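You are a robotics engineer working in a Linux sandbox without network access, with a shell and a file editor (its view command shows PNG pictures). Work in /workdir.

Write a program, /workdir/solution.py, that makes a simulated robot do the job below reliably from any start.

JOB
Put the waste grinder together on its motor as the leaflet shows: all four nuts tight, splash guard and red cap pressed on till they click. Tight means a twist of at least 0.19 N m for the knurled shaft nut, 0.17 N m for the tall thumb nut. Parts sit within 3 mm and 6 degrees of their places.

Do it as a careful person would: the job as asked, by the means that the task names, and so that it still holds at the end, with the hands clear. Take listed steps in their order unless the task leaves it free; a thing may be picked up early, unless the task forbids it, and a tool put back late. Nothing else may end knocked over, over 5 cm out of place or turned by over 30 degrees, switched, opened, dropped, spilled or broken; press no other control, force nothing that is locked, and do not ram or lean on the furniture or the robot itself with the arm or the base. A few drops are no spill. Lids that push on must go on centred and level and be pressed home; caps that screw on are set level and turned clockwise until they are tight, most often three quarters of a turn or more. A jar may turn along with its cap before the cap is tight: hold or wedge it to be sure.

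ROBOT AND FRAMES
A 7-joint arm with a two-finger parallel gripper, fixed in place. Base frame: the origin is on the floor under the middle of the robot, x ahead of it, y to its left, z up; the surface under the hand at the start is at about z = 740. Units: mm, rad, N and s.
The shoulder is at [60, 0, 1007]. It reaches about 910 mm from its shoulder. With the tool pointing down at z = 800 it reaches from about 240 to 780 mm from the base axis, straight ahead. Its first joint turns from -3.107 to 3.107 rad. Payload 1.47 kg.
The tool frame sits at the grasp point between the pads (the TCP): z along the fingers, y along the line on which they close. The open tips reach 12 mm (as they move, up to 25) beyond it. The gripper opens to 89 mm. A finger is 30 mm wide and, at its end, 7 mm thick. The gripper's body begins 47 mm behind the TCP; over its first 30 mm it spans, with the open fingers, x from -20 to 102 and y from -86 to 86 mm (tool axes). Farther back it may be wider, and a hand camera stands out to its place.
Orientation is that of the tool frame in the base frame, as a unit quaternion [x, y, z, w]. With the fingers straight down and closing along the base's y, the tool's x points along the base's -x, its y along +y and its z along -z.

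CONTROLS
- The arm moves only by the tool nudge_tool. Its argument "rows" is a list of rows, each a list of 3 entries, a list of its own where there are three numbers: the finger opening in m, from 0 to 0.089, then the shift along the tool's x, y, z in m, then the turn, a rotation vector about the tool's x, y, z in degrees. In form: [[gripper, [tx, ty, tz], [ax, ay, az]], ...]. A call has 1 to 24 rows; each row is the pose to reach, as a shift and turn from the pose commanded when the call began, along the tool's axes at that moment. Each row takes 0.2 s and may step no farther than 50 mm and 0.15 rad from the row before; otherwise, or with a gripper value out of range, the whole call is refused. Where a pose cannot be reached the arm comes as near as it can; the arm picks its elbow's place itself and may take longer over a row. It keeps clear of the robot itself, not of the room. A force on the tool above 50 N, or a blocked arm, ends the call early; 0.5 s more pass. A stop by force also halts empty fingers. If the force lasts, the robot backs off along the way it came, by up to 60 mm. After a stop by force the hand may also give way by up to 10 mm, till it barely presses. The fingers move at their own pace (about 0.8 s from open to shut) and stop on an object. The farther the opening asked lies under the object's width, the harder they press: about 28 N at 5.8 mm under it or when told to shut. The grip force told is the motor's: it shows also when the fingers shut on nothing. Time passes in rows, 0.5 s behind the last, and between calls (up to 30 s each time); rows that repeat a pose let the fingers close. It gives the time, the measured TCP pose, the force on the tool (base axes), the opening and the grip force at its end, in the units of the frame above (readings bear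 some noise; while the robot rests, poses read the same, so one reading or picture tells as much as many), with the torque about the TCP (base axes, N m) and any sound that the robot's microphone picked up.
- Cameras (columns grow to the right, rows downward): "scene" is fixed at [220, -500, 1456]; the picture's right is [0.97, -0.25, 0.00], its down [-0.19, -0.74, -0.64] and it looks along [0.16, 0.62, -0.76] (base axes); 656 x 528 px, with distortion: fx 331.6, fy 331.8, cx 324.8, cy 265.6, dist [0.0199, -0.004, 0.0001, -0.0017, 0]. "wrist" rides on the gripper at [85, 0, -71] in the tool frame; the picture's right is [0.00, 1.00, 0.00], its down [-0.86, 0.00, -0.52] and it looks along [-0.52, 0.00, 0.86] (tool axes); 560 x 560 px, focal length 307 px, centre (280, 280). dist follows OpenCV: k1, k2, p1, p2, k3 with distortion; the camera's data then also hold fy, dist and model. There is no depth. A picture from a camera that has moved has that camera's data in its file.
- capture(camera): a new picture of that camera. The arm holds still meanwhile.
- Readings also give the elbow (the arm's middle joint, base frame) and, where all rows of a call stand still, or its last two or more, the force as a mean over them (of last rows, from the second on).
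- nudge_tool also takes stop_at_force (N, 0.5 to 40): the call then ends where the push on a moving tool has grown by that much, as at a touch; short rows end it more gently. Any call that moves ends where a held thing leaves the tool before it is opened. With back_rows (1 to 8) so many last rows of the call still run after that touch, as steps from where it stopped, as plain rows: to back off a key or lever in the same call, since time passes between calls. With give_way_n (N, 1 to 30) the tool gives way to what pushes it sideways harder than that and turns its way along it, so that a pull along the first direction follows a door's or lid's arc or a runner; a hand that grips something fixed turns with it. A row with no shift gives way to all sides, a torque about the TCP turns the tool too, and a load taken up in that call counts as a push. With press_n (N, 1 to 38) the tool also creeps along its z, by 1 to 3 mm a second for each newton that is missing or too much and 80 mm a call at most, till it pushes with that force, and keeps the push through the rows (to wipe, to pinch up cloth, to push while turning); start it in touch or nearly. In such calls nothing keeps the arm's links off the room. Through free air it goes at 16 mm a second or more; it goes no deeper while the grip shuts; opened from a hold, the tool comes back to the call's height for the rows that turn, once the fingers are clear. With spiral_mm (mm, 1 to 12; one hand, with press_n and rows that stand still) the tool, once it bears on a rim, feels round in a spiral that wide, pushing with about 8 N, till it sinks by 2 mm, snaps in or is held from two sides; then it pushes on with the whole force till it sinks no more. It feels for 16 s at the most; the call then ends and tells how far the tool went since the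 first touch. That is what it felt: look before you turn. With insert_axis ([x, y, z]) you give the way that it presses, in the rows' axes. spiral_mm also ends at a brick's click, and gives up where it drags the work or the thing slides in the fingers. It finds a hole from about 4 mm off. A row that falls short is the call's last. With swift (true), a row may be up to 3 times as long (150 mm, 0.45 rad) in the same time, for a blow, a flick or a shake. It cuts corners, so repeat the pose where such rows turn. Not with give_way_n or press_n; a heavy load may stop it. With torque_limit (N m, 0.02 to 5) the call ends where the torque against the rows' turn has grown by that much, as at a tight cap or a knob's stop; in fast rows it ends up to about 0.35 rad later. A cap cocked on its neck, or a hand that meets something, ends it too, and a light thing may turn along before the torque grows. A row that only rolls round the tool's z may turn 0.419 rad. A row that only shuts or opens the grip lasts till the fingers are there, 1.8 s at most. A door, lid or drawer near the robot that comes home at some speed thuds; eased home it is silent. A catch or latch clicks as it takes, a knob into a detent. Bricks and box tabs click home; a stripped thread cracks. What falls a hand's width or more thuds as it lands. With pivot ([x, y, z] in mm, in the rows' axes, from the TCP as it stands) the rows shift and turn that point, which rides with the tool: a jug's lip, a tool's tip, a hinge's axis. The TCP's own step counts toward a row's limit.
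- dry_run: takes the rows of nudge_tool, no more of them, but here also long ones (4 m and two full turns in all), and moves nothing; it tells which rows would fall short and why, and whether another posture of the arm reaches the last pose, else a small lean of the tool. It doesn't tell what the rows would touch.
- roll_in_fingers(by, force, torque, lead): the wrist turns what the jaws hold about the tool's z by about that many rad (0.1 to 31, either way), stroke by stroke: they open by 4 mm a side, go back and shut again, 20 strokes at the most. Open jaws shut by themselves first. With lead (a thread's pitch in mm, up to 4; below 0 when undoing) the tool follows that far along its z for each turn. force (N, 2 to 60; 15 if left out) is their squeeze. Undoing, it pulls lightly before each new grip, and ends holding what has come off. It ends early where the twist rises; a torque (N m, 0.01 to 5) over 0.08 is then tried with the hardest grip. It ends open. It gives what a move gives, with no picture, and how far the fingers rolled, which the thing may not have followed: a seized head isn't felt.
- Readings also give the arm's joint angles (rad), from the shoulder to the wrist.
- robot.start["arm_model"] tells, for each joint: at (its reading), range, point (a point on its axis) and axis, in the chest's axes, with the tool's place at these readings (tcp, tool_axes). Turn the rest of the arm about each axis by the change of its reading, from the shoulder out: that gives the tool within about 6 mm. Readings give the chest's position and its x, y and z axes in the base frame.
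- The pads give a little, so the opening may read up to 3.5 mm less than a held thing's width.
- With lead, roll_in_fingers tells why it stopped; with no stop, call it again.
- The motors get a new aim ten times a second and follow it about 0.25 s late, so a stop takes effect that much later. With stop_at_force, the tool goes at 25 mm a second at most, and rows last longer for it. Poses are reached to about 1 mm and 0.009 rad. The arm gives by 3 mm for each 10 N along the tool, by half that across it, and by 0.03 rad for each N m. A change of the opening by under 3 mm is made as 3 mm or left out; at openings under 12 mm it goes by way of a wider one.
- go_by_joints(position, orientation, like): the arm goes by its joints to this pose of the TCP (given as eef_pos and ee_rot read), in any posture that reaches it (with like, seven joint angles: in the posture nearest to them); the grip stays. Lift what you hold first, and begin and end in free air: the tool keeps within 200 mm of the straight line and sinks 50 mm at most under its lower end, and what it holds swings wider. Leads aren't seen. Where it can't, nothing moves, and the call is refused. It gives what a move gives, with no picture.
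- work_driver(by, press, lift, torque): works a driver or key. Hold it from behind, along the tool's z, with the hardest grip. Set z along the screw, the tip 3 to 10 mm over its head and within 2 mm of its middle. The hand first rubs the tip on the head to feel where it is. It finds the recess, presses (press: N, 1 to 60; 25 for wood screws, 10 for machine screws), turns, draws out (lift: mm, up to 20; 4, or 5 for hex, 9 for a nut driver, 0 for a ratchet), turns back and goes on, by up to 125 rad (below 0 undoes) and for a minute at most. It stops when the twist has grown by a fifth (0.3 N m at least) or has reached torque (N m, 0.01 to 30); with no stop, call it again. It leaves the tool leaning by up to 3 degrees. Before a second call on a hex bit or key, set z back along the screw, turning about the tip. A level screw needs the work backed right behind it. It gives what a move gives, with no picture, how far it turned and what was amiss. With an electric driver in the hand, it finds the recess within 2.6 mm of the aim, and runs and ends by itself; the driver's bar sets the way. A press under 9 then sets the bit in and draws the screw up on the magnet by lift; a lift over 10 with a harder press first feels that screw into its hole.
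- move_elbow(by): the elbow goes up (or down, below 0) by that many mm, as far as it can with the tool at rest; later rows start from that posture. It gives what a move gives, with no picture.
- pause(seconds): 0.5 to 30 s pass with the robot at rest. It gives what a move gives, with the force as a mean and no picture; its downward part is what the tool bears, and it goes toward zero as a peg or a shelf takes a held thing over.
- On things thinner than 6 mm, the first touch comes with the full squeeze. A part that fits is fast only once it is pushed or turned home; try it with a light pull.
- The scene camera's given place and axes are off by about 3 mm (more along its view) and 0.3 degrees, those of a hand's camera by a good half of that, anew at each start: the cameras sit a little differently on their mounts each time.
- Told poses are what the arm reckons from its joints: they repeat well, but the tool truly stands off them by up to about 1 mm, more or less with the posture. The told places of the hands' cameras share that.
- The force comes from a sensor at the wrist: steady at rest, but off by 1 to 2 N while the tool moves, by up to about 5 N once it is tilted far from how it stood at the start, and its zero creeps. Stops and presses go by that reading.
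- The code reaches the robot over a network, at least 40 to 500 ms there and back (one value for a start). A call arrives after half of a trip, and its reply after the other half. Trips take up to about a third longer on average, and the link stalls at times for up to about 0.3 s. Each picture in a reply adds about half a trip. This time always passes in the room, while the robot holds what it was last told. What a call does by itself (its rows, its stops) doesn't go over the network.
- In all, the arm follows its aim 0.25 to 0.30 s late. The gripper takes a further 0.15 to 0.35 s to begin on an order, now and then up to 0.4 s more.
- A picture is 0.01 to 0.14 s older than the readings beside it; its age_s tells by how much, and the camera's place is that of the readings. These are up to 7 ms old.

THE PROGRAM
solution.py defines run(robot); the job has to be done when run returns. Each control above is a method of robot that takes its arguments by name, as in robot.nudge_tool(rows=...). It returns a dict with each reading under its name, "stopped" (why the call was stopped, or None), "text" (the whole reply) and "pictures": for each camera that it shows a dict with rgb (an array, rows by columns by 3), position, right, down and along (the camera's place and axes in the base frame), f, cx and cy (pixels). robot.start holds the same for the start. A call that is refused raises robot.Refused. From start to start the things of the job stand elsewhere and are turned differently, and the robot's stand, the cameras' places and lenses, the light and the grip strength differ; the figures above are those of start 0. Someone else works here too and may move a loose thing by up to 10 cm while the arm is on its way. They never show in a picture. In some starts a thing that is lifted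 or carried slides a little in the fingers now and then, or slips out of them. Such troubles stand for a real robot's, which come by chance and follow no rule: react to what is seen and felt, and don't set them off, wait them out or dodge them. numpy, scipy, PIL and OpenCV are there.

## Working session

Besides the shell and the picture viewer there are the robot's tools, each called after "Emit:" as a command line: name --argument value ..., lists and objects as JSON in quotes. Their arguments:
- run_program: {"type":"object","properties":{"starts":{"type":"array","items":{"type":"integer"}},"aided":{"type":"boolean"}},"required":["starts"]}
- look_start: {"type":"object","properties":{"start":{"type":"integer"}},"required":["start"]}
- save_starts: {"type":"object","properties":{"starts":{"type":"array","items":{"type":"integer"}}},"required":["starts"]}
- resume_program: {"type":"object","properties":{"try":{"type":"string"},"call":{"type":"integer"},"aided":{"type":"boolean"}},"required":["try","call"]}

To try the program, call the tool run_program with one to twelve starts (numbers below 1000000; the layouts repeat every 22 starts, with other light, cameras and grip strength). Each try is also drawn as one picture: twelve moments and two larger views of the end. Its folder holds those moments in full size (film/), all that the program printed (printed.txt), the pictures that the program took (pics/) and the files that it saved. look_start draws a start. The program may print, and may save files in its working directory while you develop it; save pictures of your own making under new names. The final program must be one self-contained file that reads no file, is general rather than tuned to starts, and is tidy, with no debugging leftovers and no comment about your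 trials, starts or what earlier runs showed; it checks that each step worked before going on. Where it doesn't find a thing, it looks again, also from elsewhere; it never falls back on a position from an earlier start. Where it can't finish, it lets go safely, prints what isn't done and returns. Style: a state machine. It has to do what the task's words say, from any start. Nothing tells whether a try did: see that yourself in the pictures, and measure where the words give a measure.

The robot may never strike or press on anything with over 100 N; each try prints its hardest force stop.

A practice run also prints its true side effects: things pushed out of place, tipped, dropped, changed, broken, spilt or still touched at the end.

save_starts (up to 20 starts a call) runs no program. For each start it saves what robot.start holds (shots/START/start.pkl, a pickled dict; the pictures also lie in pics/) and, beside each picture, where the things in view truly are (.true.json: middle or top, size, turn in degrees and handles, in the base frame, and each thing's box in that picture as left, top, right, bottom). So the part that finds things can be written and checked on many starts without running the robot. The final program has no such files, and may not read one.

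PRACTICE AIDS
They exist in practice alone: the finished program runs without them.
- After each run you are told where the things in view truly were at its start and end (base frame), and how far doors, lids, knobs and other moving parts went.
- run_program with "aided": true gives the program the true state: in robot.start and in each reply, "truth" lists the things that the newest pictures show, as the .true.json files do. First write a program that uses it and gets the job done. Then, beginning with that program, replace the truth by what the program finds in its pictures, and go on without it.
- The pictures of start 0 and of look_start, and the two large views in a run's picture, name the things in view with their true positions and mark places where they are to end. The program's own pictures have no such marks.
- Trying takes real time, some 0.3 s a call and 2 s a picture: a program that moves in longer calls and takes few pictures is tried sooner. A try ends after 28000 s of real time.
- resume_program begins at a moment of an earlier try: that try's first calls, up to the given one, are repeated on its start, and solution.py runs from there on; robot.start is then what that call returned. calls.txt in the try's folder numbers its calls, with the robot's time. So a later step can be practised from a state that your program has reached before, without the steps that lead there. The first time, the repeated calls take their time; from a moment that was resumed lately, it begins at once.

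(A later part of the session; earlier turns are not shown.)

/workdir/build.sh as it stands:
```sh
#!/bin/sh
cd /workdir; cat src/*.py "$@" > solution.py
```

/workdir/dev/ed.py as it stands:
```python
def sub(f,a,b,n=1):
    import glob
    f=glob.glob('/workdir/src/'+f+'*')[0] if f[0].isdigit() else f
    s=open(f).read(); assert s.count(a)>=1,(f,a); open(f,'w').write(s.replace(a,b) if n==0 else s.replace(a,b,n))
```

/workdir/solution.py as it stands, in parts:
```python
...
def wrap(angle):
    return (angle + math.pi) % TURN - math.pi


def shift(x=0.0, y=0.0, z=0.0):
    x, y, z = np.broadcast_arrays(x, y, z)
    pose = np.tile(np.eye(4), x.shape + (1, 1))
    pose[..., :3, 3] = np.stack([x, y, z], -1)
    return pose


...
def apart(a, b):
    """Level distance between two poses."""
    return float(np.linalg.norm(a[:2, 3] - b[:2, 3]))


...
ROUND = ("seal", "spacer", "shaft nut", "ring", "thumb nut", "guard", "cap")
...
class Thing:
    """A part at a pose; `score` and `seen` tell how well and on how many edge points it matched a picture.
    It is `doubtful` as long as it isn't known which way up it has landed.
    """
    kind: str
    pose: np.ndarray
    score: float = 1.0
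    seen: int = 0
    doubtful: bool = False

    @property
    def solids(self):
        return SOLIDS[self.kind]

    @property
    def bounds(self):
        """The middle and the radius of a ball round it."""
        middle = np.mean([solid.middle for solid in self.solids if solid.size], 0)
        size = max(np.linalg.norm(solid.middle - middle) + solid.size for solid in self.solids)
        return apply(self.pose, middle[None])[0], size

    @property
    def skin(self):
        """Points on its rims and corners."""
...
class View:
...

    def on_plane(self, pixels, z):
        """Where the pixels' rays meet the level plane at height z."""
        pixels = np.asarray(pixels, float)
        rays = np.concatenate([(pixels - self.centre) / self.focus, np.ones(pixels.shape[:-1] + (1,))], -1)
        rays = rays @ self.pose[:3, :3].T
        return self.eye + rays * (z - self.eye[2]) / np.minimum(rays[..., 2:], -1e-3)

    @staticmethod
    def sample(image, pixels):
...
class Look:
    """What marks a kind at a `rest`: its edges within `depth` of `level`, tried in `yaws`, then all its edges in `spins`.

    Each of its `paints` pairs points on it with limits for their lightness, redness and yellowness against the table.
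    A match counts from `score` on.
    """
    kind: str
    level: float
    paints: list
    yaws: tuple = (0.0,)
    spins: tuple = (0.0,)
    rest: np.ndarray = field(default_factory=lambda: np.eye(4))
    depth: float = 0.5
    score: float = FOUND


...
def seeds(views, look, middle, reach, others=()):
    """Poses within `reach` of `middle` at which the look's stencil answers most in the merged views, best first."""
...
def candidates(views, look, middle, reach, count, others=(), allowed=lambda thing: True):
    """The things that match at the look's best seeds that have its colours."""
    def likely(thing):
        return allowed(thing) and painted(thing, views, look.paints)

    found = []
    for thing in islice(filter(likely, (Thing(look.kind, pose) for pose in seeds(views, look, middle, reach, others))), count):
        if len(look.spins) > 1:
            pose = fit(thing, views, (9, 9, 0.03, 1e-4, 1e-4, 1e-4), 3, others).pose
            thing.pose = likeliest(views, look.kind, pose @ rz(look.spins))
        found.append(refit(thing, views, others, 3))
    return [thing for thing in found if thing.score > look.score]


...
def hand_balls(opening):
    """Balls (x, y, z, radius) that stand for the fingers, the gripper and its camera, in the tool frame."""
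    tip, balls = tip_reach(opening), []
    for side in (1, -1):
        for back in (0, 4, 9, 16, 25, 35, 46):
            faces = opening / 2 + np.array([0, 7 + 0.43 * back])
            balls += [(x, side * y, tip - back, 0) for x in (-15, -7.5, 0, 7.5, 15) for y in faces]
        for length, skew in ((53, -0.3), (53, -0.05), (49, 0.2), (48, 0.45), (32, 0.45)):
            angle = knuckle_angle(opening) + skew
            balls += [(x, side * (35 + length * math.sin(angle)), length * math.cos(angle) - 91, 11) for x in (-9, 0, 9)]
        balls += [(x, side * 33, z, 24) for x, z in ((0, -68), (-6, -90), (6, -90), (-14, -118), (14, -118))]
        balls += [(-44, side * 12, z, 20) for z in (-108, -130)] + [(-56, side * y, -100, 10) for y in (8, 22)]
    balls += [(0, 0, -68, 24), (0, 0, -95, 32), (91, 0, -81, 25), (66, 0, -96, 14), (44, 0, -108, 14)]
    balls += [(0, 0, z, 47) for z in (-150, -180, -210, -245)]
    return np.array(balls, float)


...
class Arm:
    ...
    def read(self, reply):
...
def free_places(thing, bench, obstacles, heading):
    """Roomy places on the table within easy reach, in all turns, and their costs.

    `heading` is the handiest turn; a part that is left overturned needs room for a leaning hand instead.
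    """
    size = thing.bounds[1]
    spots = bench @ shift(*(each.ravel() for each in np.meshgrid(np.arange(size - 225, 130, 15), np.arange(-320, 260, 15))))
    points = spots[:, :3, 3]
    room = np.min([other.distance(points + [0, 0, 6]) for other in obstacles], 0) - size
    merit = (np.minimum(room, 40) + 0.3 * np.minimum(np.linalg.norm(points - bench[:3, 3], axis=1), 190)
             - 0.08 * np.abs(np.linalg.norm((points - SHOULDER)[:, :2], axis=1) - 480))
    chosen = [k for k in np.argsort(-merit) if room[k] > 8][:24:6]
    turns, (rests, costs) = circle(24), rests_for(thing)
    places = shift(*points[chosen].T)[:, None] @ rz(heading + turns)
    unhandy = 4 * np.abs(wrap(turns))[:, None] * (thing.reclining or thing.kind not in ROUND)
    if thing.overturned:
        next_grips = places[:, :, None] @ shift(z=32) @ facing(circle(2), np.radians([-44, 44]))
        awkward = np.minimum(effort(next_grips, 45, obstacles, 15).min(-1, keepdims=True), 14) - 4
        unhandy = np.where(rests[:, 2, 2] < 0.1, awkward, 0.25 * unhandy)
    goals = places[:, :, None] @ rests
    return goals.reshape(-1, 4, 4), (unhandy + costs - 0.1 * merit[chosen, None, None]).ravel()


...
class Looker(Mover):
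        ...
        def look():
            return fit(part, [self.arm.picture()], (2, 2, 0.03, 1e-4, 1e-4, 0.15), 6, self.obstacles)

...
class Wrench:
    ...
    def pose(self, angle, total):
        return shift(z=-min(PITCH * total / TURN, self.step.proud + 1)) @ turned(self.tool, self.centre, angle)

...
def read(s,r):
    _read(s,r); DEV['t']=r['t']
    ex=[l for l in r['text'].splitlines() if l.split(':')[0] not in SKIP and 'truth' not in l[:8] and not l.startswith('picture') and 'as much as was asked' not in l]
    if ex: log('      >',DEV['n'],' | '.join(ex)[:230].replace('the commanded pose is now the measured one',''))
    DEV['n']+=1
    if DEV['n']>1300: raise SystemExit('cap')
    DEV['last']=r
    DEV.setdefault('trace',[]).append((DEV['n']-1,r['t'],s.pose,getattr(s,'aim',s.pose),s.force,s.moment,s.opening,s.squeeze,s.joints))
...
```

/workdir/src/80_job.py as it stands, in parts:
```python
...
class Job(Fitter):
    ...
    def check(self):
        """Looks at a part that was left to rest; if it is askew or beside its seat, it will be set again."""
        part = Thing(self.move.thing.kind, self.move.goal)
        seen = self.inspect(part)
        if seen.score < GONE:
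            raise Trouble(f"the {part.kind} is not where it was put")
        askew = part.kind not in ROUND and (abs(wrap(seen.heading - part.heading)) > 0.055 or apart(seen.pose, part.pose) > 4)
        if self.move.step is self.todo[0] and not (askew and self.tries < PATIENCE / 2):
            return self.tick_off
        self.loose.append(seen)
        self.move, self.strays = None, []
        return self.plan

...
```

```bash
cd /workdir && ./build.sh && python3 - <<'E'
import re,ast
s=open('solution.py').read()
t=ast.parse(s)
names=[n.name for n in ast.walk(t) if isinstance(n,(ast.FunctionDef,ast.ClassDef))]
for n in t.body:
    if isinstance(n,ast.Assign):
        for x in n.targets:
            names+= [y.id for y in ast.walk(x) if isinstance(y,ast.Name)]
for n in sorted(set(names)):
    c=len(re.findall(r'\b'+n+r'\b',s))
    if c<2: print('unused',n)
print('merit attr',re.findall(r'\.merit\b',s))
for i,l in enumerate(s.splitlines(),1):
    if len(l)>120: print(i,len(l),l.strip()[:100])
E
python3 -m pyflakes solution.py 2>&1 | head; cat dev/ed.py; cat tmp/lg.sh; grep -n merit dev/*.py tmp/z*.py | head
```

```text
unused on_plane
merit attr []
531 122 """What marks a kind at a `rest`: its edges within `depth` of `level`, tried in `yaws`, then all its
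746 127 for thing in islice(filter(likely, (Thing(look.kind, pose) for pose in seeds(views, look, middle, re
853 121 balls += [(x, side * (35 + length * math.sin(angle)), length * math.cos(angle) - 91, 11) for x in (-
1182 124 spots = bench @ shift(*(each.ravel() for each in np.meshgrid(np.arange(size - 225, 130, 15), np.aran
1889 126 askew = part.kind not in ROUND and (abs(wrap(seen.heading - part.heading)) > 0.055 or apart(seen.pos
python3.13: No module named pyflakes
def sub(f,a,b,n=1):
    import glob
    f=glob.glob('/workdir/src/'+f+'*')[0] if f[0].isdigit() else f
    s=open(f).read(); assert s.count(a)>=1,(f,a); open(f,'w').write(s.replace(a,b) if n==0 else s.replace(a,b,n))
#!/bin/sh
# lg.sh run from to
awk -v a=$2 -v b=$3 '{ if ($1+0>0) n=$1+0; if (n>=a && n<=b) print }' runs/$1*/log.txt | grep -v 'recover\|BEGIN\|END' | sed 's/stopped in row/row/;s/ top  *$//;s/Trouble//;s/the commanded pose is now the measured one//;s/  */ /g;s/\[ /[/g;s/-0\.\([] ]\)/0\1/g;s/\([ []\)0\.\([] ]\)/\10\2/g' | cut -c1-180
```

```bash
cd /workdir && cp -r src tmp/src_036 && python3 - <<'E'
exec(open('dev/ed.py').read())
sub('20','''    @property
    def merit(self):
        """Weighs matches with different numbers of edge points against each other."""
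        return self.score * math.sqrt(self.seen)

''','')
sub('30','''    def on_plane(self, pixels, z):
        """Where the pixels' rays meet the level plane at height z."""
        pixels = np.asarray(pixels, float)
        rays = np.concatenate([(pixels - self.centre) / self.focus, np.ones(pixels.shape[:-1] + (1,))], -1)
        rays = rays @ self.pose[:3, :3].T
        return self.eye + rays * (z - self.eye[2]) / np.minimum(rays[..., 2:], -1e-3)

''','')
sub('35','''    """What marks a kind at a `rest`: its edges within `depth` of `level`, tried in `yaws`, then all its edges in `spins`.
''','''    """What marks a kind at a `rest`: its edges within `depth` of `level`, tried in `yaws`, then all of them in `spins`.
''')
sub('35','''    found = []
    for thing in islice(filter(likely, (Thing(look.kind, pose) for pose in seeds(views, look, middle, reach, others))), count):
''','''    guesses, found = (Thing(look.kind, pose) for pose in seeds(views, look, middle, reach, others)), []
    for thing in islice(filter(likely, guesses), count):
''')
sub('40','''            balls += [(x, side * (35 + length * math.sin(angle)), length * math.cos(angle) - 91, 11) for x in (-9, 0, 9)]
''','''            y, z = 35 + length * math.sin(angle), length * math.cos(angle) - 91
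            balls += [(x, side * y, z, 11) for x in (-9, 0, 9)]
''')
sub('50','''    spots = bench @ shift(*(each.ravel() for each in np.meshgrid(np.arange(size - 225, 130, 15), np.arange(-320, 260, 15))))
    points = spots[:, :3, 3]
''','''    x, y = np.meshgrid(np.arange(size - 225, 130, 15), np.arange(-320, 260, 15))
    points = (bench @ shift(x.ravel(), y.ravel()))[:, :3, 3]
''')
sub('80','''        askew = part.kind not in ROUND and (abs(wrap(seen.heading - part.heading)) > 0.055 or apart(seen.pose, part.pose) > 4)
''','''        turn, off = abs(wrap(seen.heading - part.heading)), apart(seen.pose, part.pose)
        askew = part.kind not in ROUND and (turn > 0.055 or off > 4)
''')
E
./build.sh dev/aid.py dev/log.py && python3 -c "
import solution" && awk 'length>120' src/* | wc -l
```

```text
0
```

Emit:
run_program --starts '[121,124,126,127,130,133,135,136,137,139,141,143]'

```text
start 121: the program ran to its end; ended at 1767 s after 900 calls; force stops 0; side effects: none; picture: runs/036_start121/film.png
truly, at the start (base frame, mm): shaft seal middle [321.0, 437.0, 744.0], turned 25.0 degrees; shaft spacer middle [500.0, 460.0, 745.0], turned -158.0 degrees; spinning plate middle [537.0, 351.0, 748.0], turned 39.0 degrees; swivel lug middle [168.0, 492.0, 746.0], turned -10.0 degrees; swivel lug middle [545.0, 177.0, 746.0], turned -65.0 degrees; grind ring middle [655.0, 487.0, 760.0], turned -35.0 degrees; grinder hopper middle [321.0, 768.0, 781.0], turned -160.0 degrees; knurled shaft nut middle [281.0, 539.0, 748.0], turned 123.0 degrees; tall thumb nut middle [216.0, 540.0, 750.0], turned -52.0 degrees; tall thumb nut middle [586.0, 248.0, 750.0], turned 146.0 degrees; tall thumb nut middle [362.0, 337.0, 751.0], turned -73.0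 degrees; splash guard middle [120.0, 627.0, 748.0], turned -43.0 degrees; inlet cap middle [229.0, 480.0, 749.0], turned 112.0 degrees; grinder motor middle [430.0, 571.0, 814.0], turned -45.0 degrees
truly, at the end (base frame, mm): spinning plate middle [420.0, 561.0, 870.0], turned 133.0 degrees; swivel lug middle [394.0, 588.0, 870.0], turned 133.0 degrees; swivel lug middle [445.0, 534.0, 870.0], turned -47.0 degrees; grinder hopper middle [424.0, 566.0, 896.0], turned -45.0 degrees; knurled shaft nut middle [419.0, 561.0, 886.0], turned 77.0 degrees; tall thumb nut middle [345.0, 596.0, 888.0], turned -134.0 degrees; tall thumb nut middle [454.0, 486.0, 888.0], turned 40.0 degrees; tall thumb nut middle [477.0, 619.0, 888.0], turned -83.0 degrees; splash guard middle [418.0, 561.0, 935.0], turned -87.0 degrees; inlet cap middle [372.0, 515.0, 923.0], turned 83.0 degrees; grinder motor middle [430.0, 571.0, 814.0], turned -45.0 degrees; nut holder middle [461.0, 284.0, 751.0], turned -43.0 degrees; leaflet middle [654.0, 792.0, 873.0], turned -45.0 degrees
Trouble: stopped while lifting: stopped in row 3: the held thing left the tool; the commanded pose is now the measured one
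Trouble: the thumb nut does not go onto its seat
Trouble: stopped while lifting: stopped in row 5: the held thing left the tool; the commanded pose is now the measured one
The grinder is together.

start 124: the program ran to its end; ended at 1339 s after 746 calls; force stops 0; side effects: none; picture: runs/036_start124/film.png
truly, at the start (base frame, mm): shaft seal middle [82.0, 462.0, 744.0], turned -120.0 degrees; shaft spacer middle [226.0, 364.0, 745.0], turned -64.0 degrees; spinning plate middle [470.0, 309.0, 748.0], turned 142.0 degrees; swivel lug middle [488.0, 111.0, 746.0], turned -60.0 degrees; swivel lug middle [204.0, 462.0, 746.0], turned -32.0 degrees; grind ring middle [558.0, 420.0, 760.0], turned -50.0 degrees; grinder hopper middle [247.0, 722.0, 781.0], turned -132.0 degrees; knurled shaft nut middle [260.0, 438.0, 748.0], turned -139.0 degrees; tall thumb nut middle [312.0, 204.0, 751.0], turned -101.0 degrees; tall thumb nut middle [308.0, 343.0, 750.0], turned -101.0 degrees; tall thumb nut middle [635.0, 333.0, 750.0], turned -163.0 degrees; splash guard middle [158.0, 543.0, 748.0], turned 26.0 degrees; inlet cap middle [-6.0, 561.0, 749.0], turned 114.0 degrees; nut holder middle [391.0, 214.0, 751.0], turned -45.0 degrees; grinder motor middle [359.0, 500.0, 814.0], turned -45.0 degrees; inlet elbow middle [619.0, 166.0, 755.0], turned -45.0 degrees
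truly, at the end (base frame, mm): spinning plate middle [349.0, 490.0, 870.0], turned 134.0 degrees; swivel lug middle [375.0, 463.0, 870.0], turned -49.0 degrees; swivel lug middle [323.0, 518.0, 870.0], turned 136.0 degrees; grind ring middle [349.0, 490.0, 863.0], turned 23.0 degrees; grinder hopper middle [354.0, 496.0, 896.0], turned -45.0 degrees; knurled shaft nut middle [349.0, 490.0, 886.0], turned 144.0 degrees; tall thumb nut middle [407.0, 548.0, 888.0], turned -23.0 degrees; tall thumb nut middle [275.0, 525.0, 888.0], turned -122.0 degrees; tall thumb nut middle [383.0, 416.0, 888.0], turned 61.0 degrees; splash guard middle [349.0, 491.0, 935.0], turned -2.0 degrees; inlet cap middle [302.0, 444.0, 923.0], turned -156.0 degrees; grinder motor middle [359.0, 500.0, 814.0], turned -45.0 degrees; nut holder middle [389.0, 214.0, 751.0], turned -44.0 degrees; leaflet middle [594.0, 709.0, 873.0], turned -48.0 degrees
The grinder is together.

start 126: the program ran to its end; ended at 1163 s after 704 calls; force stops 0; side effects: none; picture: runs/036_start126/film.png
truly, at the start (base frame, mm): shaft seal middle [358.0, 389.0, 744.0], turned 6.0 degrees; shaft spacer middle [529.0, 404.0, 745.0], turned 79.0 degrees; spinning plate middle [584.0, 274.0, 748.0], turned 153.0 degrees; swivel lug middle [300.0, 345.0, 746.0], turned -88.0 degrees; swivel lug middle [239.0, 576.0, 746.0], turned -165.0 degrees; grind ring middle [629.0, 453.0, 760.0], turned -48.0 degrees; grinder hopper middle [354.0, 722.0, 781.0], turned -41.0 degrees; knurled shaft nut middle [403.0, 293.0, 748.0], turned 44.0 degrees; tall thumb nut middle [255.0, 383.0, 751.0], turned 163.0 degrees; tall thumb nut middle [471.0, 325.0, 751.0], turned -83.0 degrees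; tall thumb nut middle [417.0, 342.0, 750.0], turned 145.0 degrees; splash guard middle [132.0, 585.0, 748.0], turned 38.0 degrees; inlet cap middle [314.0, 563.0, 749.0], turned 146.0 degrees; nut holder middle [462.0, 214.0, 751.0], turned -45.0 degrees; grinder motor middle [430.0, 500.0, 814.0], turned -45.0 degrees; inlet elbow middle [690.0, 166.0, 755.0], turned -45.0 degrees
truly, at the end (base frame, mm): spinning plate middle [420.0, 491.0, 870.0], turned -45.0 degrees; swivel lug middle [393.0, 517.0, 870.0], turned 134.0 degrees; swivel lug middle [446.0, 464.0, 870.0], turned -46.0 degrees; grind ring middle [420.0, 491.0, 863.0], turned -18.0 degrees; grinder hopper middle [425.0, 496.0, 896.0], turned -45.0 degrees; knurled shaft nut middle [419.0, 490.0, 886.0], turned 57.0 degrees; tall thumb nut middle [345.0, 525.0, 888.0], turned -85.0 degrees; tall thumb nut middle [454.0, 416.0, 888.0], turned -45.0 degrees; splash guard middle [420.0, 491.0, 935.0], turned 22.0 degrees; inlet cap middle [374.0, 445.0, 923.0], turned 57.0 degrees; grinder motor middle [430.0, 501.0, 814.0], turned -45.0 degrees; nut holder middle [461.0, 216.0, 751.0], turned -44.0 degrees; leaflet middle [674.0, 719.0, 873.0], turned -45.0 degrees
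The grinder is together.

start 127: the program ran to its end; ended at 1217 s after 741 calls; force stops 0; side effects: none; picture: runs/036_start127/film.png
truly, at the start (base frame, mm): shaft seal middle [258.0, 444.0, 744.0], turned -7.0 degrees; shaft spacer middle [412.0, 190.0, 745.0], turned 37.0 degrees; spinning plate middle [571.0, 274.0, 748.0], turned -45.0 degrees; swivel lug middle [298.0, 392.0, 746.0], turned -77.0 degrees; swivel lug middle [317.0, 514.0, 746.0], turned 102.0 degrees; grind ring middle [696.0, 355.0, 760.0], turned -68.0 degrees; grinder hopper middle [362.0, 656.0, 781.0], turned -40.0 degrees; knurled shaft nut middle [399.0, 272.0, 748.0], turned -78.0 degrees; tall thumb nut middle [658.0, 183.0, 751.0], turned -100.0 degrees; tall thumb nut middle [571.0, 81.0, 750.0], turned -136.0 degrees; tall thumb nut middle [546.0, 209.0, 750.0], turned 30.0 degrees; splash guard middle [182.0, 548.0, 748.0], turned -56.0 degrees; inlet cap middle [365.0, 341.0, 749.0], turned -29.0 degrees; nut holder middle [497.0, 179.0, 751.0], turned -45.0 degrees
truly, at the end (base frame, mm): spinning plate middle [455.0, 455.0, 870.0], turned -48.0 degrees; swivel lug middle [430.0, 482.0, 870.0], turned 133.0 degrees; swivel lug middle [479.0, 427.0, 870.0], turned -49.0 degrees; grinder hopper middle [460.0, 460.0, 896.0], turned -46.0 degrees; knurled shaft nut middle [455.0, 455.0, 886.0], turned 15.0 degrees; tall thumb nut middle [513.0, 512.0, 888.0], turned 11.0 degrees; tall thumb nut middle [380.0, 490.0, 888.0], turned -16.0 degrees; tall thumb nut middle [489.0, 380.0, 888.0], turned 14.0 degrees; splash guard middle [455.0, 455.0, 935.0], turned -74.0 degrees; inlet cap middle [407.0, 409.0, 923.0], turned -90.0 degrees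; grinder motor middle [465.0, 465.0, 814.0], turned -45.0 degrees; nut holder middle [494.0, 178.0, 751.0], turned -45.0 degrees; leaflet middle [721.0, 667.0, 873.0], turned -46.0 degrees
Trouble: the thumb nut does not go onto its seat
The grinder is together.

start 130: the program ran to its end; ended at 1424 s after 819 calls; force stops 0; side effects: none; picture: runs/036_start130/film.png
truly, at the start (base frame, mm): shaft seal middle [197.0, 417.0, 744.0], turned -123.0 degrees; shaft spacer middle [336.0, 209.0, 745.0], turned 9.0 degrees; spinning plate middle [576.0, 160.0, 748.0], turned -48.0 degrees; swivel lug middle [307.0, 389.0, 746.0], turned 36.0 degrees; swivel lug middle [348.0, 340.0, 746.0], turned -46.0 degrees; grind ring middle [685.0, 299.0, 760.0], turned -35.0 degrees; grinder hopper middle [314.0, 611.0, 781.0], turned -45.0 degrees; knurled shaft nut middle [224.0, 486.0, 748.0], turned 10.0 degrees; tall thumb nut middle [278.0, 327.0, 751.0], turned 161.0 degrees; tall thumb nut middle [546.0, 293.0, 751.0], turned -52.0 degrees; tall thumb nut middle [473.0, 227.0, 751.0], turned 170.0 degrees; splash guard middle [122.0, 531.0, 748.0], turned 102.0 degrees; inlet cap middle [406.0, 280.0, 749.0], turned 96.0 degrees; grinder motor middle [430.0, 430.0, 814.0], turned -45.0 degrees
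truly, at the end (base frame, mm): spinning plate middle [421.0, 419.0, 870.0], turned -49.0 degrees; swivel lug middle [397.0, 447.0, 870.0], turned 135.0 degrees; swivel lug middle [445.0, 391.0, 870.0], turned -49.0 degrees; grind ring middle [421.0, 419.0, 863.0], turned 39.0 degrees; grinder hopper middle [427.0, 423.0, 896.0], turned -46.0 degrees; knurled shaft nut middle [421.0, 418.0, 886.0], turned 42.0 degrees; tall thumb nut middle [347.0, 454.0, 888.0], turned -116.0 degrees; tall thumb nut middle [455.0, 344.0, 888.0], turned 3.0 degrees; tall thumb nut middle [480.0, 476.0, 888.0], turned -5.0 degrees; splash guard middle [421.0, 418.0, 935.0], turned 89.0 degrees; inlet cap middle [374.0, 372.0, 923.0], turned -144.0 degrees; grinder motor middle [431.0, 429.0, 814.0], turned -46.0 degrees; nut holder middle [461.0, 143.0, 751.0], turned -44.0 degrees; leaflet middle [593.0, 671.0, 873.0], turned -39.0 degrees
Trouble: stopped on the way: stopped in row 3: the held thing left the tool; the commanded pose is now the measured one
The grinder is together.

start 133: the program ran to its end; ended at 1698 s after 813 calls; force stops 0; side effects: none; picture: runs/036_start133/film.png
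truly, at the start (base frame, mm): shaft seal middle [365.0, 312.0, 744.0], turned 147.0 degrees; shaft spacer middle [545.0, 661.0, 745.0], turned 12.0 degrees; spinning plate middle [569.0, 373.0, 748.0], turned -151.0 degrees; swivel lug middle [388.0, 267.0, 746.0], turned -81.0 degrees; swivel lug middle [317.0, 369.0, 746.0], turned 93.0 degrees; grind ring middle [761.0, 413.0, 760.0], turned 30.0 degrees; grinder hopper middle [316.0, 685.0, 781.0], turned 44.0 degrees; knurled shaft nut middle [399.0, 397.0, 748.0], turned -91.0 degrees; tall thumb nut middle [644.0, 243.0, 750.0], turned -62.0 degrees; tall thumb nut middle [302.0, 442.0, 751.0], turned 21.0 degrees; tall thumb nut middle [729.0, 278.0, 751.0], turned -30.0 degrees; splash guard middle [160.0, 596.0, 748.0], turned 48.0 degrees; inlet cap middle [319.0, 495.0, 749.0], turned 128.0 degrees
truly, at the end (base frame, mm): spinning plate middle [455.0, 526.0, 870.0], turned 132.0 degrees; swivel lug middle [430.0, 553.0, 870.0], turned 134.0 degrees; swivel lug middle [480.0, 498.0, 870.0], turned -49.0 degrees; grinder hopper middle [460.0, 531.0, 896.0], turned -44.0 degrees; knurled shaft nut middle [455.0, 525.0, 886.0], turned -92.0 degrees; tall thumb nut middle [380.0, 560.0, 888.0], turned -137.0 degrees; tall thumb nut middle [512.0, 584.0, 888.0], turned 142.0 degrees; tall thumb nut middle [490.0, 451.0, 888.0], turned -4.0 degrees; splash guard middle [455.0, 526.0, 935.0], turned 1.0 degrees; inlet cap middle [409.0, 479.0, 923.0], turned -22.0 degrees; grinder motor middle [465.0, 536.0, 814.0], turned -45.0 degrees; nut holder middle [497.0, 250.0, 751.0], turned -44.0 degrees; leaflet middle [628.0, 792.0, 873.0], turned -50.0 degrees
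The grinder is together.

start 135: the program ran to its end; ended at 1476 s after 735 calls; force stops 0; side effects: none; picture: runs/036_start135/film.png
truly, at the start (base frame, mm): shaft seal middle [310.0, 183.0, 744.0], turned -11.0 degrees; shaft spacer middle [321.0, 279.0, 745.0], turned 95.0 degrees; spinning plate middle [444.0, -57.0, 748.0], turned -91.0 degrees; swivel lug middle [290.0, 379.0, 746.0], turned -95.0 degrees; swivel lug middle [369.0, 199.0, 746.0], turned 8.0 degrees; grind ring middle [608.0, -79.0, 760.0], turned -113.0 degrees; grinder hopper middle [577.0, 396.0, 781.0], turned -78.0 degrees; knurled shaft nut middle [621.0, 33.0, 748.0], turned -59.0 degrees; tall thumb nut middle [328.0, 67.0, 750.0], turned -168.0 degrees; tall thumb nut middle [342.0, -206.0, 750.0], turned 168.0 degrees; tall thumb nut middle [260.0, -202.0, 750.0], turned -99.0 degrees; splash guard middle [379.0, 403.0, 748.0], turned 39.0 degrees; inlet cap middle [363.0, 18.0, 749.0], turned 8.0 degrees; grinder motor middle [507.0, 150.0, 814.0], turned -90.0 degrees; nut holder middle [328.0, -75.0, 751.0], turned -90.0 degrees
truly, at the end (base frame, mm): spinning plate middle [493.0, 151.0, 870.0], turned -92.0 degrees; swivel lug middle [494.0, 189.0, 870.0], turned 90.0 degrees; swivel lug middle [491.0, 113.0, 870.0], turned -95.0 degrees; grinder hopper middle [501.0, 150.0, 896.0], turned -90.0 degrees; knurled shaft nut middle [493.0, 150.0, 886.0], turned -29.0 degrees; tall thumb nut middle [465.0, 227.0, 888.0], turned 72.0 degrees; tall thumb nut middle [575.0, 150.0, 888.0], turned -32.0 degrees; tall thumb nut middle [465.0, 73.0, 888.0], turned 61.0 degrees; splash guard middle [493.0, 150.0, 935.0], turned 39.0 degrees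; inlet cap middle [427.0, 151.0, 923.0], turned -67.0 degrees; grinder motor middle [507.0, 150.0, 814.0], turned -90.0 degrees; nut holder middle [326.0, -72.0, 751.0], turned -91.0 degrees; leaflet middle [800.0, 225.0, 873.0], turned -93.0 degrees
Trouble: stopped while lifting: stopped in row 3: the held thing left the tool; the commanded pose is now the measured one
The grinder is together.

start 136: the program ran to its end; ended at 1514 s after 731 calls; force stops 0; side effects: none; picture: runs/036_start136/film.png
truly, at the start (base frame, mm): shaft seal middle [286.0, 420.0, 744.0], turned -50.0 degrees; shaft spacer middle [338.0, 148.0, 745.0], turned -109.0 degrees; spinning plate middle [470.0, 66.0, 748.0], turned 0.0 degrees; swivel lug middle [372.0, 210.0, 746.0], turned -81.0 degrees; swivel lug middle [377.0, 389.0, 746.0], turned 74.0 degrees; grind ring middle [608.0, -37.0, 760.0], turned -104.0 degrees; grinder hopper middle [596.0, 463.0, 781.0], turned 5.0 degrees; knurled shaft nut middle [267.0, 51.0, 748.0], turned 97.0 degrees; tall thumb nut middle [350.0, 289.0, 750.0], turned 28.0 degrees; tall thumb nut middle [374.0, 216.0, 760.0], turned 87.0 degrees; tall thumb nut middle [481.0, -65.0, 751.0], turned -39.0 degrees; splash guard middle [398.0, 486.0, 748.0], turned -62.0 degrees; inlet cap middle [632.0, 193.0, 749.0], turned -29.0 degrees; grinder motor middle [507.0, 250.0, 814.0], turned -90.0 degrees; nut holder middle [328.0, 25.0, 751.0], turned -90.0 degrees
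truly, at the end (base frame, mm): spinning plate middle [493.0, 251.0, 870.0], turned 89.0 degrees; swivel lug middle [492.0, 213.0, 870.0], turned -93.0 degrees; swivel lug middle [494.0, 289.0, 870.0], turned 89.0 degrees; grinder hopper middle [501.0, 250.0, 896.0], turned -90.0 degrees; knurled shaft nut middle [493.0, 250.0, 886.0], turned 177.0 degrees; tall thumb nut middle [465.0, 327.0, 888.0], turned 102.0 degrees; tall thumb nut middle [575.0, 250.0, 888.0], turned -3.0 degrees; tall thumb nut middle [465.0, 173.0, 888.0], turned -15.0 degrees; splash guard middle [493.0, 250.0, 935.0], turned -77.0 degrees; inlet cap middle [427.0, 249.0, 923.0], turned -28.0 degrees; grinder motor middle [507.0, 250.0, 814.0], turned -90.0 degrees; nut holder middle [326.0, 24.0, 751.0], turned -90.0 degrees; leaflet middle [824.0, 286.0, 873.0], turned -93.0 degrees
The grinder is together.

start 137: the program ran to its end; ended at 1459 s after 810 calls; force stops 0; side effects: none; picture: runs/036_start137/film.png
truly, at the start (base frame, mm): shaft seal middle [445.0, 341.0, 744.0], turned -130.0 degrees; shaft spacer middle [265.0, 416.0, 745.0], turned -35.0 degrees; spinning plate middle [675.0, 315.0, 748.0], turned -32.0 degrees; swivel lug middle [629.0, 210.0, 746.0], turned 15.0 degrees; swivel lug middle [354.0, 420.0, 746.0], turned -108.0 degrees; grind ring middle [853.0, 337.0, 760.0], turned -50.0 degrees; grinder hopper middle [421.0, 646.0, 781.0], turned -41.0 degrees; knurled shaft nut middle [782.0, 234.0, 748.0], turned -100.0 degrees; tall thumb nut middle [423.0, 248.0, 750.0], turned -83.0 degrees; tall thumb nut middle [509.0, 297.0, 750.0], turned -122.0 degrees; tall thumb nut middle [624.0, 99.0, 750.0], turned 163.0 degrees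; splash guard middle [292.0, 514.0, 748.0], turned 159.0 degrees; inlet cap middle [389.0, 450.0, 749.0], turned 141.0 degrees; grinder motor middle [536.0, 465.0, 814.0], turned -45.0 degrees; nut holder middle [568.0, 179.0, 751.0], turned -45.0 degrees
truly, at the end (base frame, mm): spinning plate middle [526.0, 455.0, 870.0], turned -46.0 degrees; swivel lug middle [500.0, 482.0, 870.0], turned 135.0 degrees; swivel lug middle [552.0, 428.0, 870.0], turned -49.0 degrees; grind ring middle [526.0, 455.0, 863.0], turned -51.0 degrees; grinder hopper middle [531.0, 460.0, 896.0], turned -45.0 degrees; knurled shaft nut middle [526.0, 455.0, 886.0], turned -11.0 degrees; tall thumb nut middle [451.0, 489.0, 888.0], turned 19.0 degrees; tall thumb nut middle [561.0, 381.0, 888.0], turned -2.0 degrees; splash guard middle [526.0, 455.0, 935.0], turned 130.0 degrees; inlet cap middle [480.0, 408.0, 923.0], turned 22.0 degrees; grinder motor middle [536.0, 465.0, 814.0], turned -44.0 degrees; nut holder middle [566.0, 180.0, 751.0], turned -44.0 degrees; leaflet middle [713.0, 679.0, 873.0], turned -40.0 degrees
Trouble: stopped while lifting: stopped in row 2: the held thing left the tool; the commanded pose is now the measured one
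Trouble: stopped on the way: stopped in row 8: the held thing left the tool; the commanded pose is now the measured one
The grinder is together.

start 139: the program ran to its end; ended at 1349 s after 690 calls; force stops 0; side effects: none; picture: runs/036_start139/film.png
truly, at the start (base frame, mm): shaft seal middle [379.0, 483.0, 744.0], turned 13.0 degrees; shaft spacer middle [264.0, 548.0, 745.0], turned 106.0 degrees; spinning plate middle [474.0, 39.0, 748.0], turned -178.0 degrees; swivel lug middle [378.0, 72.0, 746.0], turned 66.0 degrees; swivel lug middle [505.0, 137.0, 746.0], turned -35.0 degrees; grind ring middle [611.0, 158.0, 760.0], turned 179.0 degrees; grinder hopper middle [553.0, 586.0, 781.0], turned -26.0 degrees; knurled shaft nut middle [325.0, 273.0, 748.0], turned 147.0 degrees; tall thumb nut middle [330.0, 22.0, 750.0], turned 114.0 degrees; tall thumb nut middle [357.0, 376.0, 750.0], turned -114.0 degrees; tall thumb nut middle [385.0, 135.0, 751.0], turned -153.0 degrees; splash guard middle [355.0, 592.0, 748.0], turned -179.0 degrees; inlet cap middle [616.0, 317.0, 749.0], turned 128.0 degrees; grinder motor middle [507.0, 350.0, 814.0], turned -90.0 degrees; nut holder middle [328.0, 125.0, 751.0], turned -90.0 degrees
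truly, at the end (base frame, mm): spinning plate middle [493.0, 350.0, 870.0], turned -91.0 degrees; swivel lug middle [492.0, 312.0, 870.0], turned -91.0 degrees; swivel lug middle [494.0, 387.0, 870.0], turned 90.0 degrees; grind ring middle [493.0, 350.0, 863.0], turned -121.0 degrees; grinder hopper middle [502.0, 350.0, 896.0], turned -90.0 degrees; knurled shaft nut middle [493.0, 350.0, 886.0], turned 164.0 degrees; tall thumb nut middle [465.0, 273.0, 888.0], turned -15.0 degrees; tall thumb nut middle [575.0, 350.0, 888.0], turned -107.0 degrees; tall thumb nut middle [465.0, 427.0, 888.0], turned 76.0 degrees; splash guard middle [494.0, 350.0, 935.0], turned 167.0 degrees; inlet cap middle [428.0, 350.0, 923.0], turned 173.0 degrees; grinder motor middle [508.0, 350.0, 814.0], turned -90.0 degrees; nut holder middle [327.0, 124.0, 751.0], turned -90.0 degrees; leaflet middle [822.0, 326.0, 873.0], turned -86.0 degrees
Trouble: the seal is not in the fingers
The grinder is together.

start 141: the program ran to its end; ended at 1295 s after 744 calls; force stops 0; side effects: none; picture: runs/036_start141/film.png
truly, at the start (base frame, mm): shaft seal middle [332.0, 345.0, 744.0], turned -143.0 degrees; shaft spacer middle [460.0, 638.0, 745.0], turned 80.0 degrees; spinning plate middle [494.0, 303.0, 748.0], turned -48.0 degrees; swivel lug middle [134.0, 443.0, 746.0], turned 27.0 degrees; swivel lug middle [257.0, 340.0, 746.0], turned -16.0 degrees; grind ring middle [664.0, 367.0, 760.0], turned -35.0 degrees; grinder hopper middle [256.0, 703.0, 781.0], turned -42.0 degrees; knurled shaft nut middle [481.0, 579.0, 748.0], turned -107.0 degrees; tall thumb nut middle [170.0, 389.0, 750.0], turned 152.0 degrees; tall thumb nut middle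 [542.0, 195.0, 750.0], turned 178.0 degrees; tall thumb nut middle [587.0, 459.0, 750.0], turned -166.0 degrees; splash guard middle [142.0, 586.0, 748.0], turned -68.0 degrees; inlet cap middle [230.0, 459.0, 749.0], turned -43.0 degrees; grinder motor middle [359.0, 500.0, 814.0], turned -45.0 degrees
truly, at the end (base frame, mm): spinning plate middle [349.0, 490.0, 870.0], turned -47.0 degrees; swivel lug middle [375.0, 462.0, 870.0], turned -45.0 degrees; swivel lug middle [324.0, 517.0, 870.0], turned 133.0 degrees; grinder hopper middle [355.0, 496.0, 896.0], turned -45.0 degrees; knurled shaft nut middle [349.0, 490.0, 886.0], turned -64.0 degrees; tall thumb nut middle [407.0, 548.0, 888.0], turned -14.0 degrees; tall thumb nut middle [384.0, 416.0, 888.0], turned 62.0 degrees; tall thumb nut middle [275.0, 525.0, 888.0], turned 147.0 degrees; splash guard middle [350.0, 491.0, 935.0], turned -98.0 degrees; inlet cap middle [303.0, 444.0, 923.0], turned 166.0 degrees; grinder motor middle [359.0, 500.0, 814.0], turned -45.0 degrees; nut holder middle [386.0, 212.0, 751.0], turned -43.0 degrees; leaflet middle [635.0, 669.0, 873.0], turned -46.0 degrees
Trouble: stopped on the way: stopped in row 4: the held thing left the tool; the commanded pose is now the measured one
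The grinder is together.

start 143: the program ran to its end; ended at 1944 s after 898 calls; force stops 0; side effects: none; picture: runs/036_start143/film.png
truly, at the start (base frame, mm): shaft seal middle [321.0, 437.0, 744.0], turned 25.0 degrees; shaft spacer middle [500.0, 460.0, 745.0], turned -158.0 degrees; spinning plate middle [537.0, 351.0, 748.0], turned 39.0 degrees; swivel lug middle [168.0, 492.0, 746.0], turned -10.0 degrees; swivel lug middle [545.0, 177.0, 746.0], turned -65.0 degrees; grind ring middle [655.0, 487.0, 760.0], turned -35.0 degrees; grinder hopper middle [321.0, 768.0, 781.0], turned -160.0 degrees; knurled shaft nut middle [281.0, 539.0, 748.0], turned 123.0 degrees; tall thumb nut middle [216.0, 540.0, 750.0], turned -52.0 degrees; tall thumb nut middle [586.0, 248.0, 750.0], turned 146.0 degrees; tall thumb nut middle [362.0, 337.0, 751.0], turned -73.0 degrees; splash guard middle [120.0, 627.0, 748.0], turned -43.0 degrees; inlet cap middle [229.0, 480.0, 749.0], turned 112.0 degrees
truly, at the end (base frame, mm): spinning plate middle [419.0, 561.0, 870.0], turned 132.0 degrees; swivel lug middle [444.0, 533.0, 870.0], turned -49.0 degrees; swivel lug middle [395.0, 589.0, 870.0], turned 132.0 degrees; grinder hopper middle [424.0, 567.0, 896.0], turned -45.0 degrees; knurled shaft nut middle [419.0, 561.0, 886.0], turned 77.0 degrees; tall thumb nut middle [477.0, 619.0, 888.0], turned 73.0 degrees; tall thumb nut middle [454.0, 486.0, 888.0], turned 42.0 degrees; tall thumb nut middle [345.0, 596.0, 888.0], turned 40.0 degrees; splash guard middle [418.0, 562.0, 935.0], turned -23.0 degrees; inlet cap middle [372.0, 515.0, 923.0], turned 57.0 degrees; grinder motor middle [429.0, 571.0, 814.0], turned -45.0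 degrees; nut holder middle [459.0, 285.0, 751.0], turned -42.0 degrees; leaflet middle [654.0, 792.0, 873.0], turned -45.0 degrees
Trouble: the hopper is not in the fingers
Trouble: stopped while lifting: stopped in row 5: the held thing left the tool; the commanded pose is now the measured one
Trouble: stopped while lifting: stopped in row 5: the held thing left the tool; the commanded pose is now the measured one
The grinder is together.
```

```bash
cd /workdir; for r in runs/036_*; do echo "== $r $(grep END $r/log.txt)"; grep -h 'tighten' $r/log.txt | awk '{printf "%s/%s ", $2,$4}'; echo; grep -h 'press ' $r/log.txt | cut -c1-100; done; ls runs/036_start121
```

```text
== runs/036_start121 END 22:08:08 calls 901 t 1767.1 cpu 128
0.34/6.10 0.31/6.07 0.29/6.08 0.31/6.14 
     press True Fz [ 2.  4.  6. 10. 12. 14. 16. 18. 20. 22.  2.] z [ 0.  -0.1 -0.7 -0.2 -0.3 -0.5 -0
     press True Fz [2. 4. 7. 8. 2.] z [-0.1 -0.2 -0.3 -1.3 -1.3]
== runs/036_start124 END 21:58:48 calls 747 t 1338.8 cpu 108
0.35/6.08 0.32/6.05 0.29/6.11 0.30/6.07 
     press True Fz [ 7.  9. 12. 15. 17. 20. 22.  1.] z [-0.5 -0.3 -0.5 -0.8 -0.9 -1.4 -2.4 -0.8]
     press True Fz [ 4.  8. 10.  0.] z [-0.1 -0.2 -1.1 -1.1]
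== runs/036_start126 END 21:53:55 calls 705 t 1162.6 cpu 106
0.32/6.05 0.29/6.08 0.32/6.08 0.27/6.07 
     press True Fz [ 3.  6.  9. 10. 13. 15. 17. 19. 22. 24.  2.] z [-0.1 -0.2 -0.2 -0.3 -0.5 -0.9 -1
     press True Fz [ 4.  7.  8. -0.] z [ 0.  -0.1 -1.1 -1.1]
== runs/036_start127 END 21:55:29 calls 742 t 1217.1 cpu 116
0.34/6.10 0.28/6.09 0.29/6.06 0.28/6.09 
     press True Fz [ 4.  6.  9. 11. 13. 16. 18. 20. 22.  2.] z [ 0.  -0.2 -0.5 -0.3 -0.6 -0.8 -1.  -
     press True Fz [ 4.  7. 10. 12.  1.] z [-0.1 -0.2 -0.3 -1.1 -1.1]
== runs/036_start130 END 22:02:10 calls 820 t 1423.6 cpu 112
0.29/6.11 0.33/6.14 0.29/6.14 0.28/6.11 
     press True Fz [ 3.  6.  8. 11. 13. 16. 19. 21.  1.] z [-0.1 -0.2 -0.4 -0.7 -0.8 -1.1 -1.1 -2.3 
     press True Fz [ 4.  7. 10. 13.  2.] z [-0.1 -0.2 -0.4 -1.3 -1.3]
== runs/036_start133 END 22:06:52 calls 814 t 1698.0 cpu 102
0.40/6.05 0.27/6.07 0.28/6.10 0.28/6.04 
     press True Fz [ 6.  9. 11. 14. 16. 18. 19. 22.  2.] z [-0.2 -0.3 -0.5 -0.6 -0.5 -0.7 -0.9 -2.  
     press True Fz [ 4.  6.  9. 10.  1.] z [ 0.  -0.1 -0.2 -0.8 -0.8]
== runs/036_start135 END 22:01:10 calls 736 t 1475.4 cpu 114
0.30/6.10 0.27/6.08 0.28/6.09 0.28/6.14 
     press True Fz [ 4.  6. 10. 13. 16. 20. 22. 25.  3.] z [-0.1 -0.3 -0.2 -0.4 -1.  -1.3 -1.4 -2.  
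== runs/036_start136 END 22:01:51 calls 732 t 1514.3 cpu 119
0.31/6.03 0.32/6.12 0.29/6.06 0.28/6.11 
     press True Fz [ 3.  7. 10. 12. 15. 17. 20. 23. 26.  1.] z [-0.1 -0.3 -0.6 -0.8 -1.  -1.1 -1.4 -
     press True Fz [ 3.  7. 10. 12. -0.] z [ 0.  -0.1 -0.3 -1.  -1. ]
== runs/036_start137 END 22:01:53 calls 811 t 1459.5 cpu 127
0.38/6.05 0.29/6.07 0.28/6.10 0.28/6.07 
     press True Fz [ 5.  8. 11. 12. 14. 17. 19. 22. 23. 25.  1.] z [-0.2 -0.3 -0.5 -0.6 -0.8 -1.  -1
     press True Fz [ 3.  6.  8. 11.  0.] z [ 0.  -0.1 -0.2 -1.  -0.9]
== runs/036_start139 END 21:57:57 calls 691 t 1349.3 cpu 113
0.30/6.06 0.29/6.11 0.29/6.06 0.29/6.06 
     press True Fz [ 3.  6.  8. 11. 13. 15. 18. 21. 23.  2.] z [ 0.  -0.2 -0.4 -0.6 -0.7 -0.9 -1.2 -
     press True Fz [ 4.  7. 10. 13.  0.] z [-0.1 -0.2 -0.4 -1.4 -1.4]
== runs/036_start141 END 21:57:30 calls 745 t 1294.8 cpu 111
0.33/6.08 0.31/6.04 0.32/6.06 0.27/6.08 
     press True Fz [ 4.  6.  8. 11. 14. 16. 19. 21. 24. 26.  3.] z [ 0.  -0.2 -2.  -0.7 -0.8 -0.9 -0
== runs/036_start143 END 22:13:20 calls 899 t 1944.0 cpu 116
0.32/6.09 0.33/5.96 0.30/6.07 0.30/6.12 
     press True Fz [ 2.  4.  8.  9. 12. 13. 15. 17. 19. 22.  2.] z [ 0.  -0.1 -0.4 -0.5 -0.5 -0.6 -0
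calls.txt
film
film.png
log.txt
pics
printed.txt
rec.pkl
sheet.png
solution.py
```

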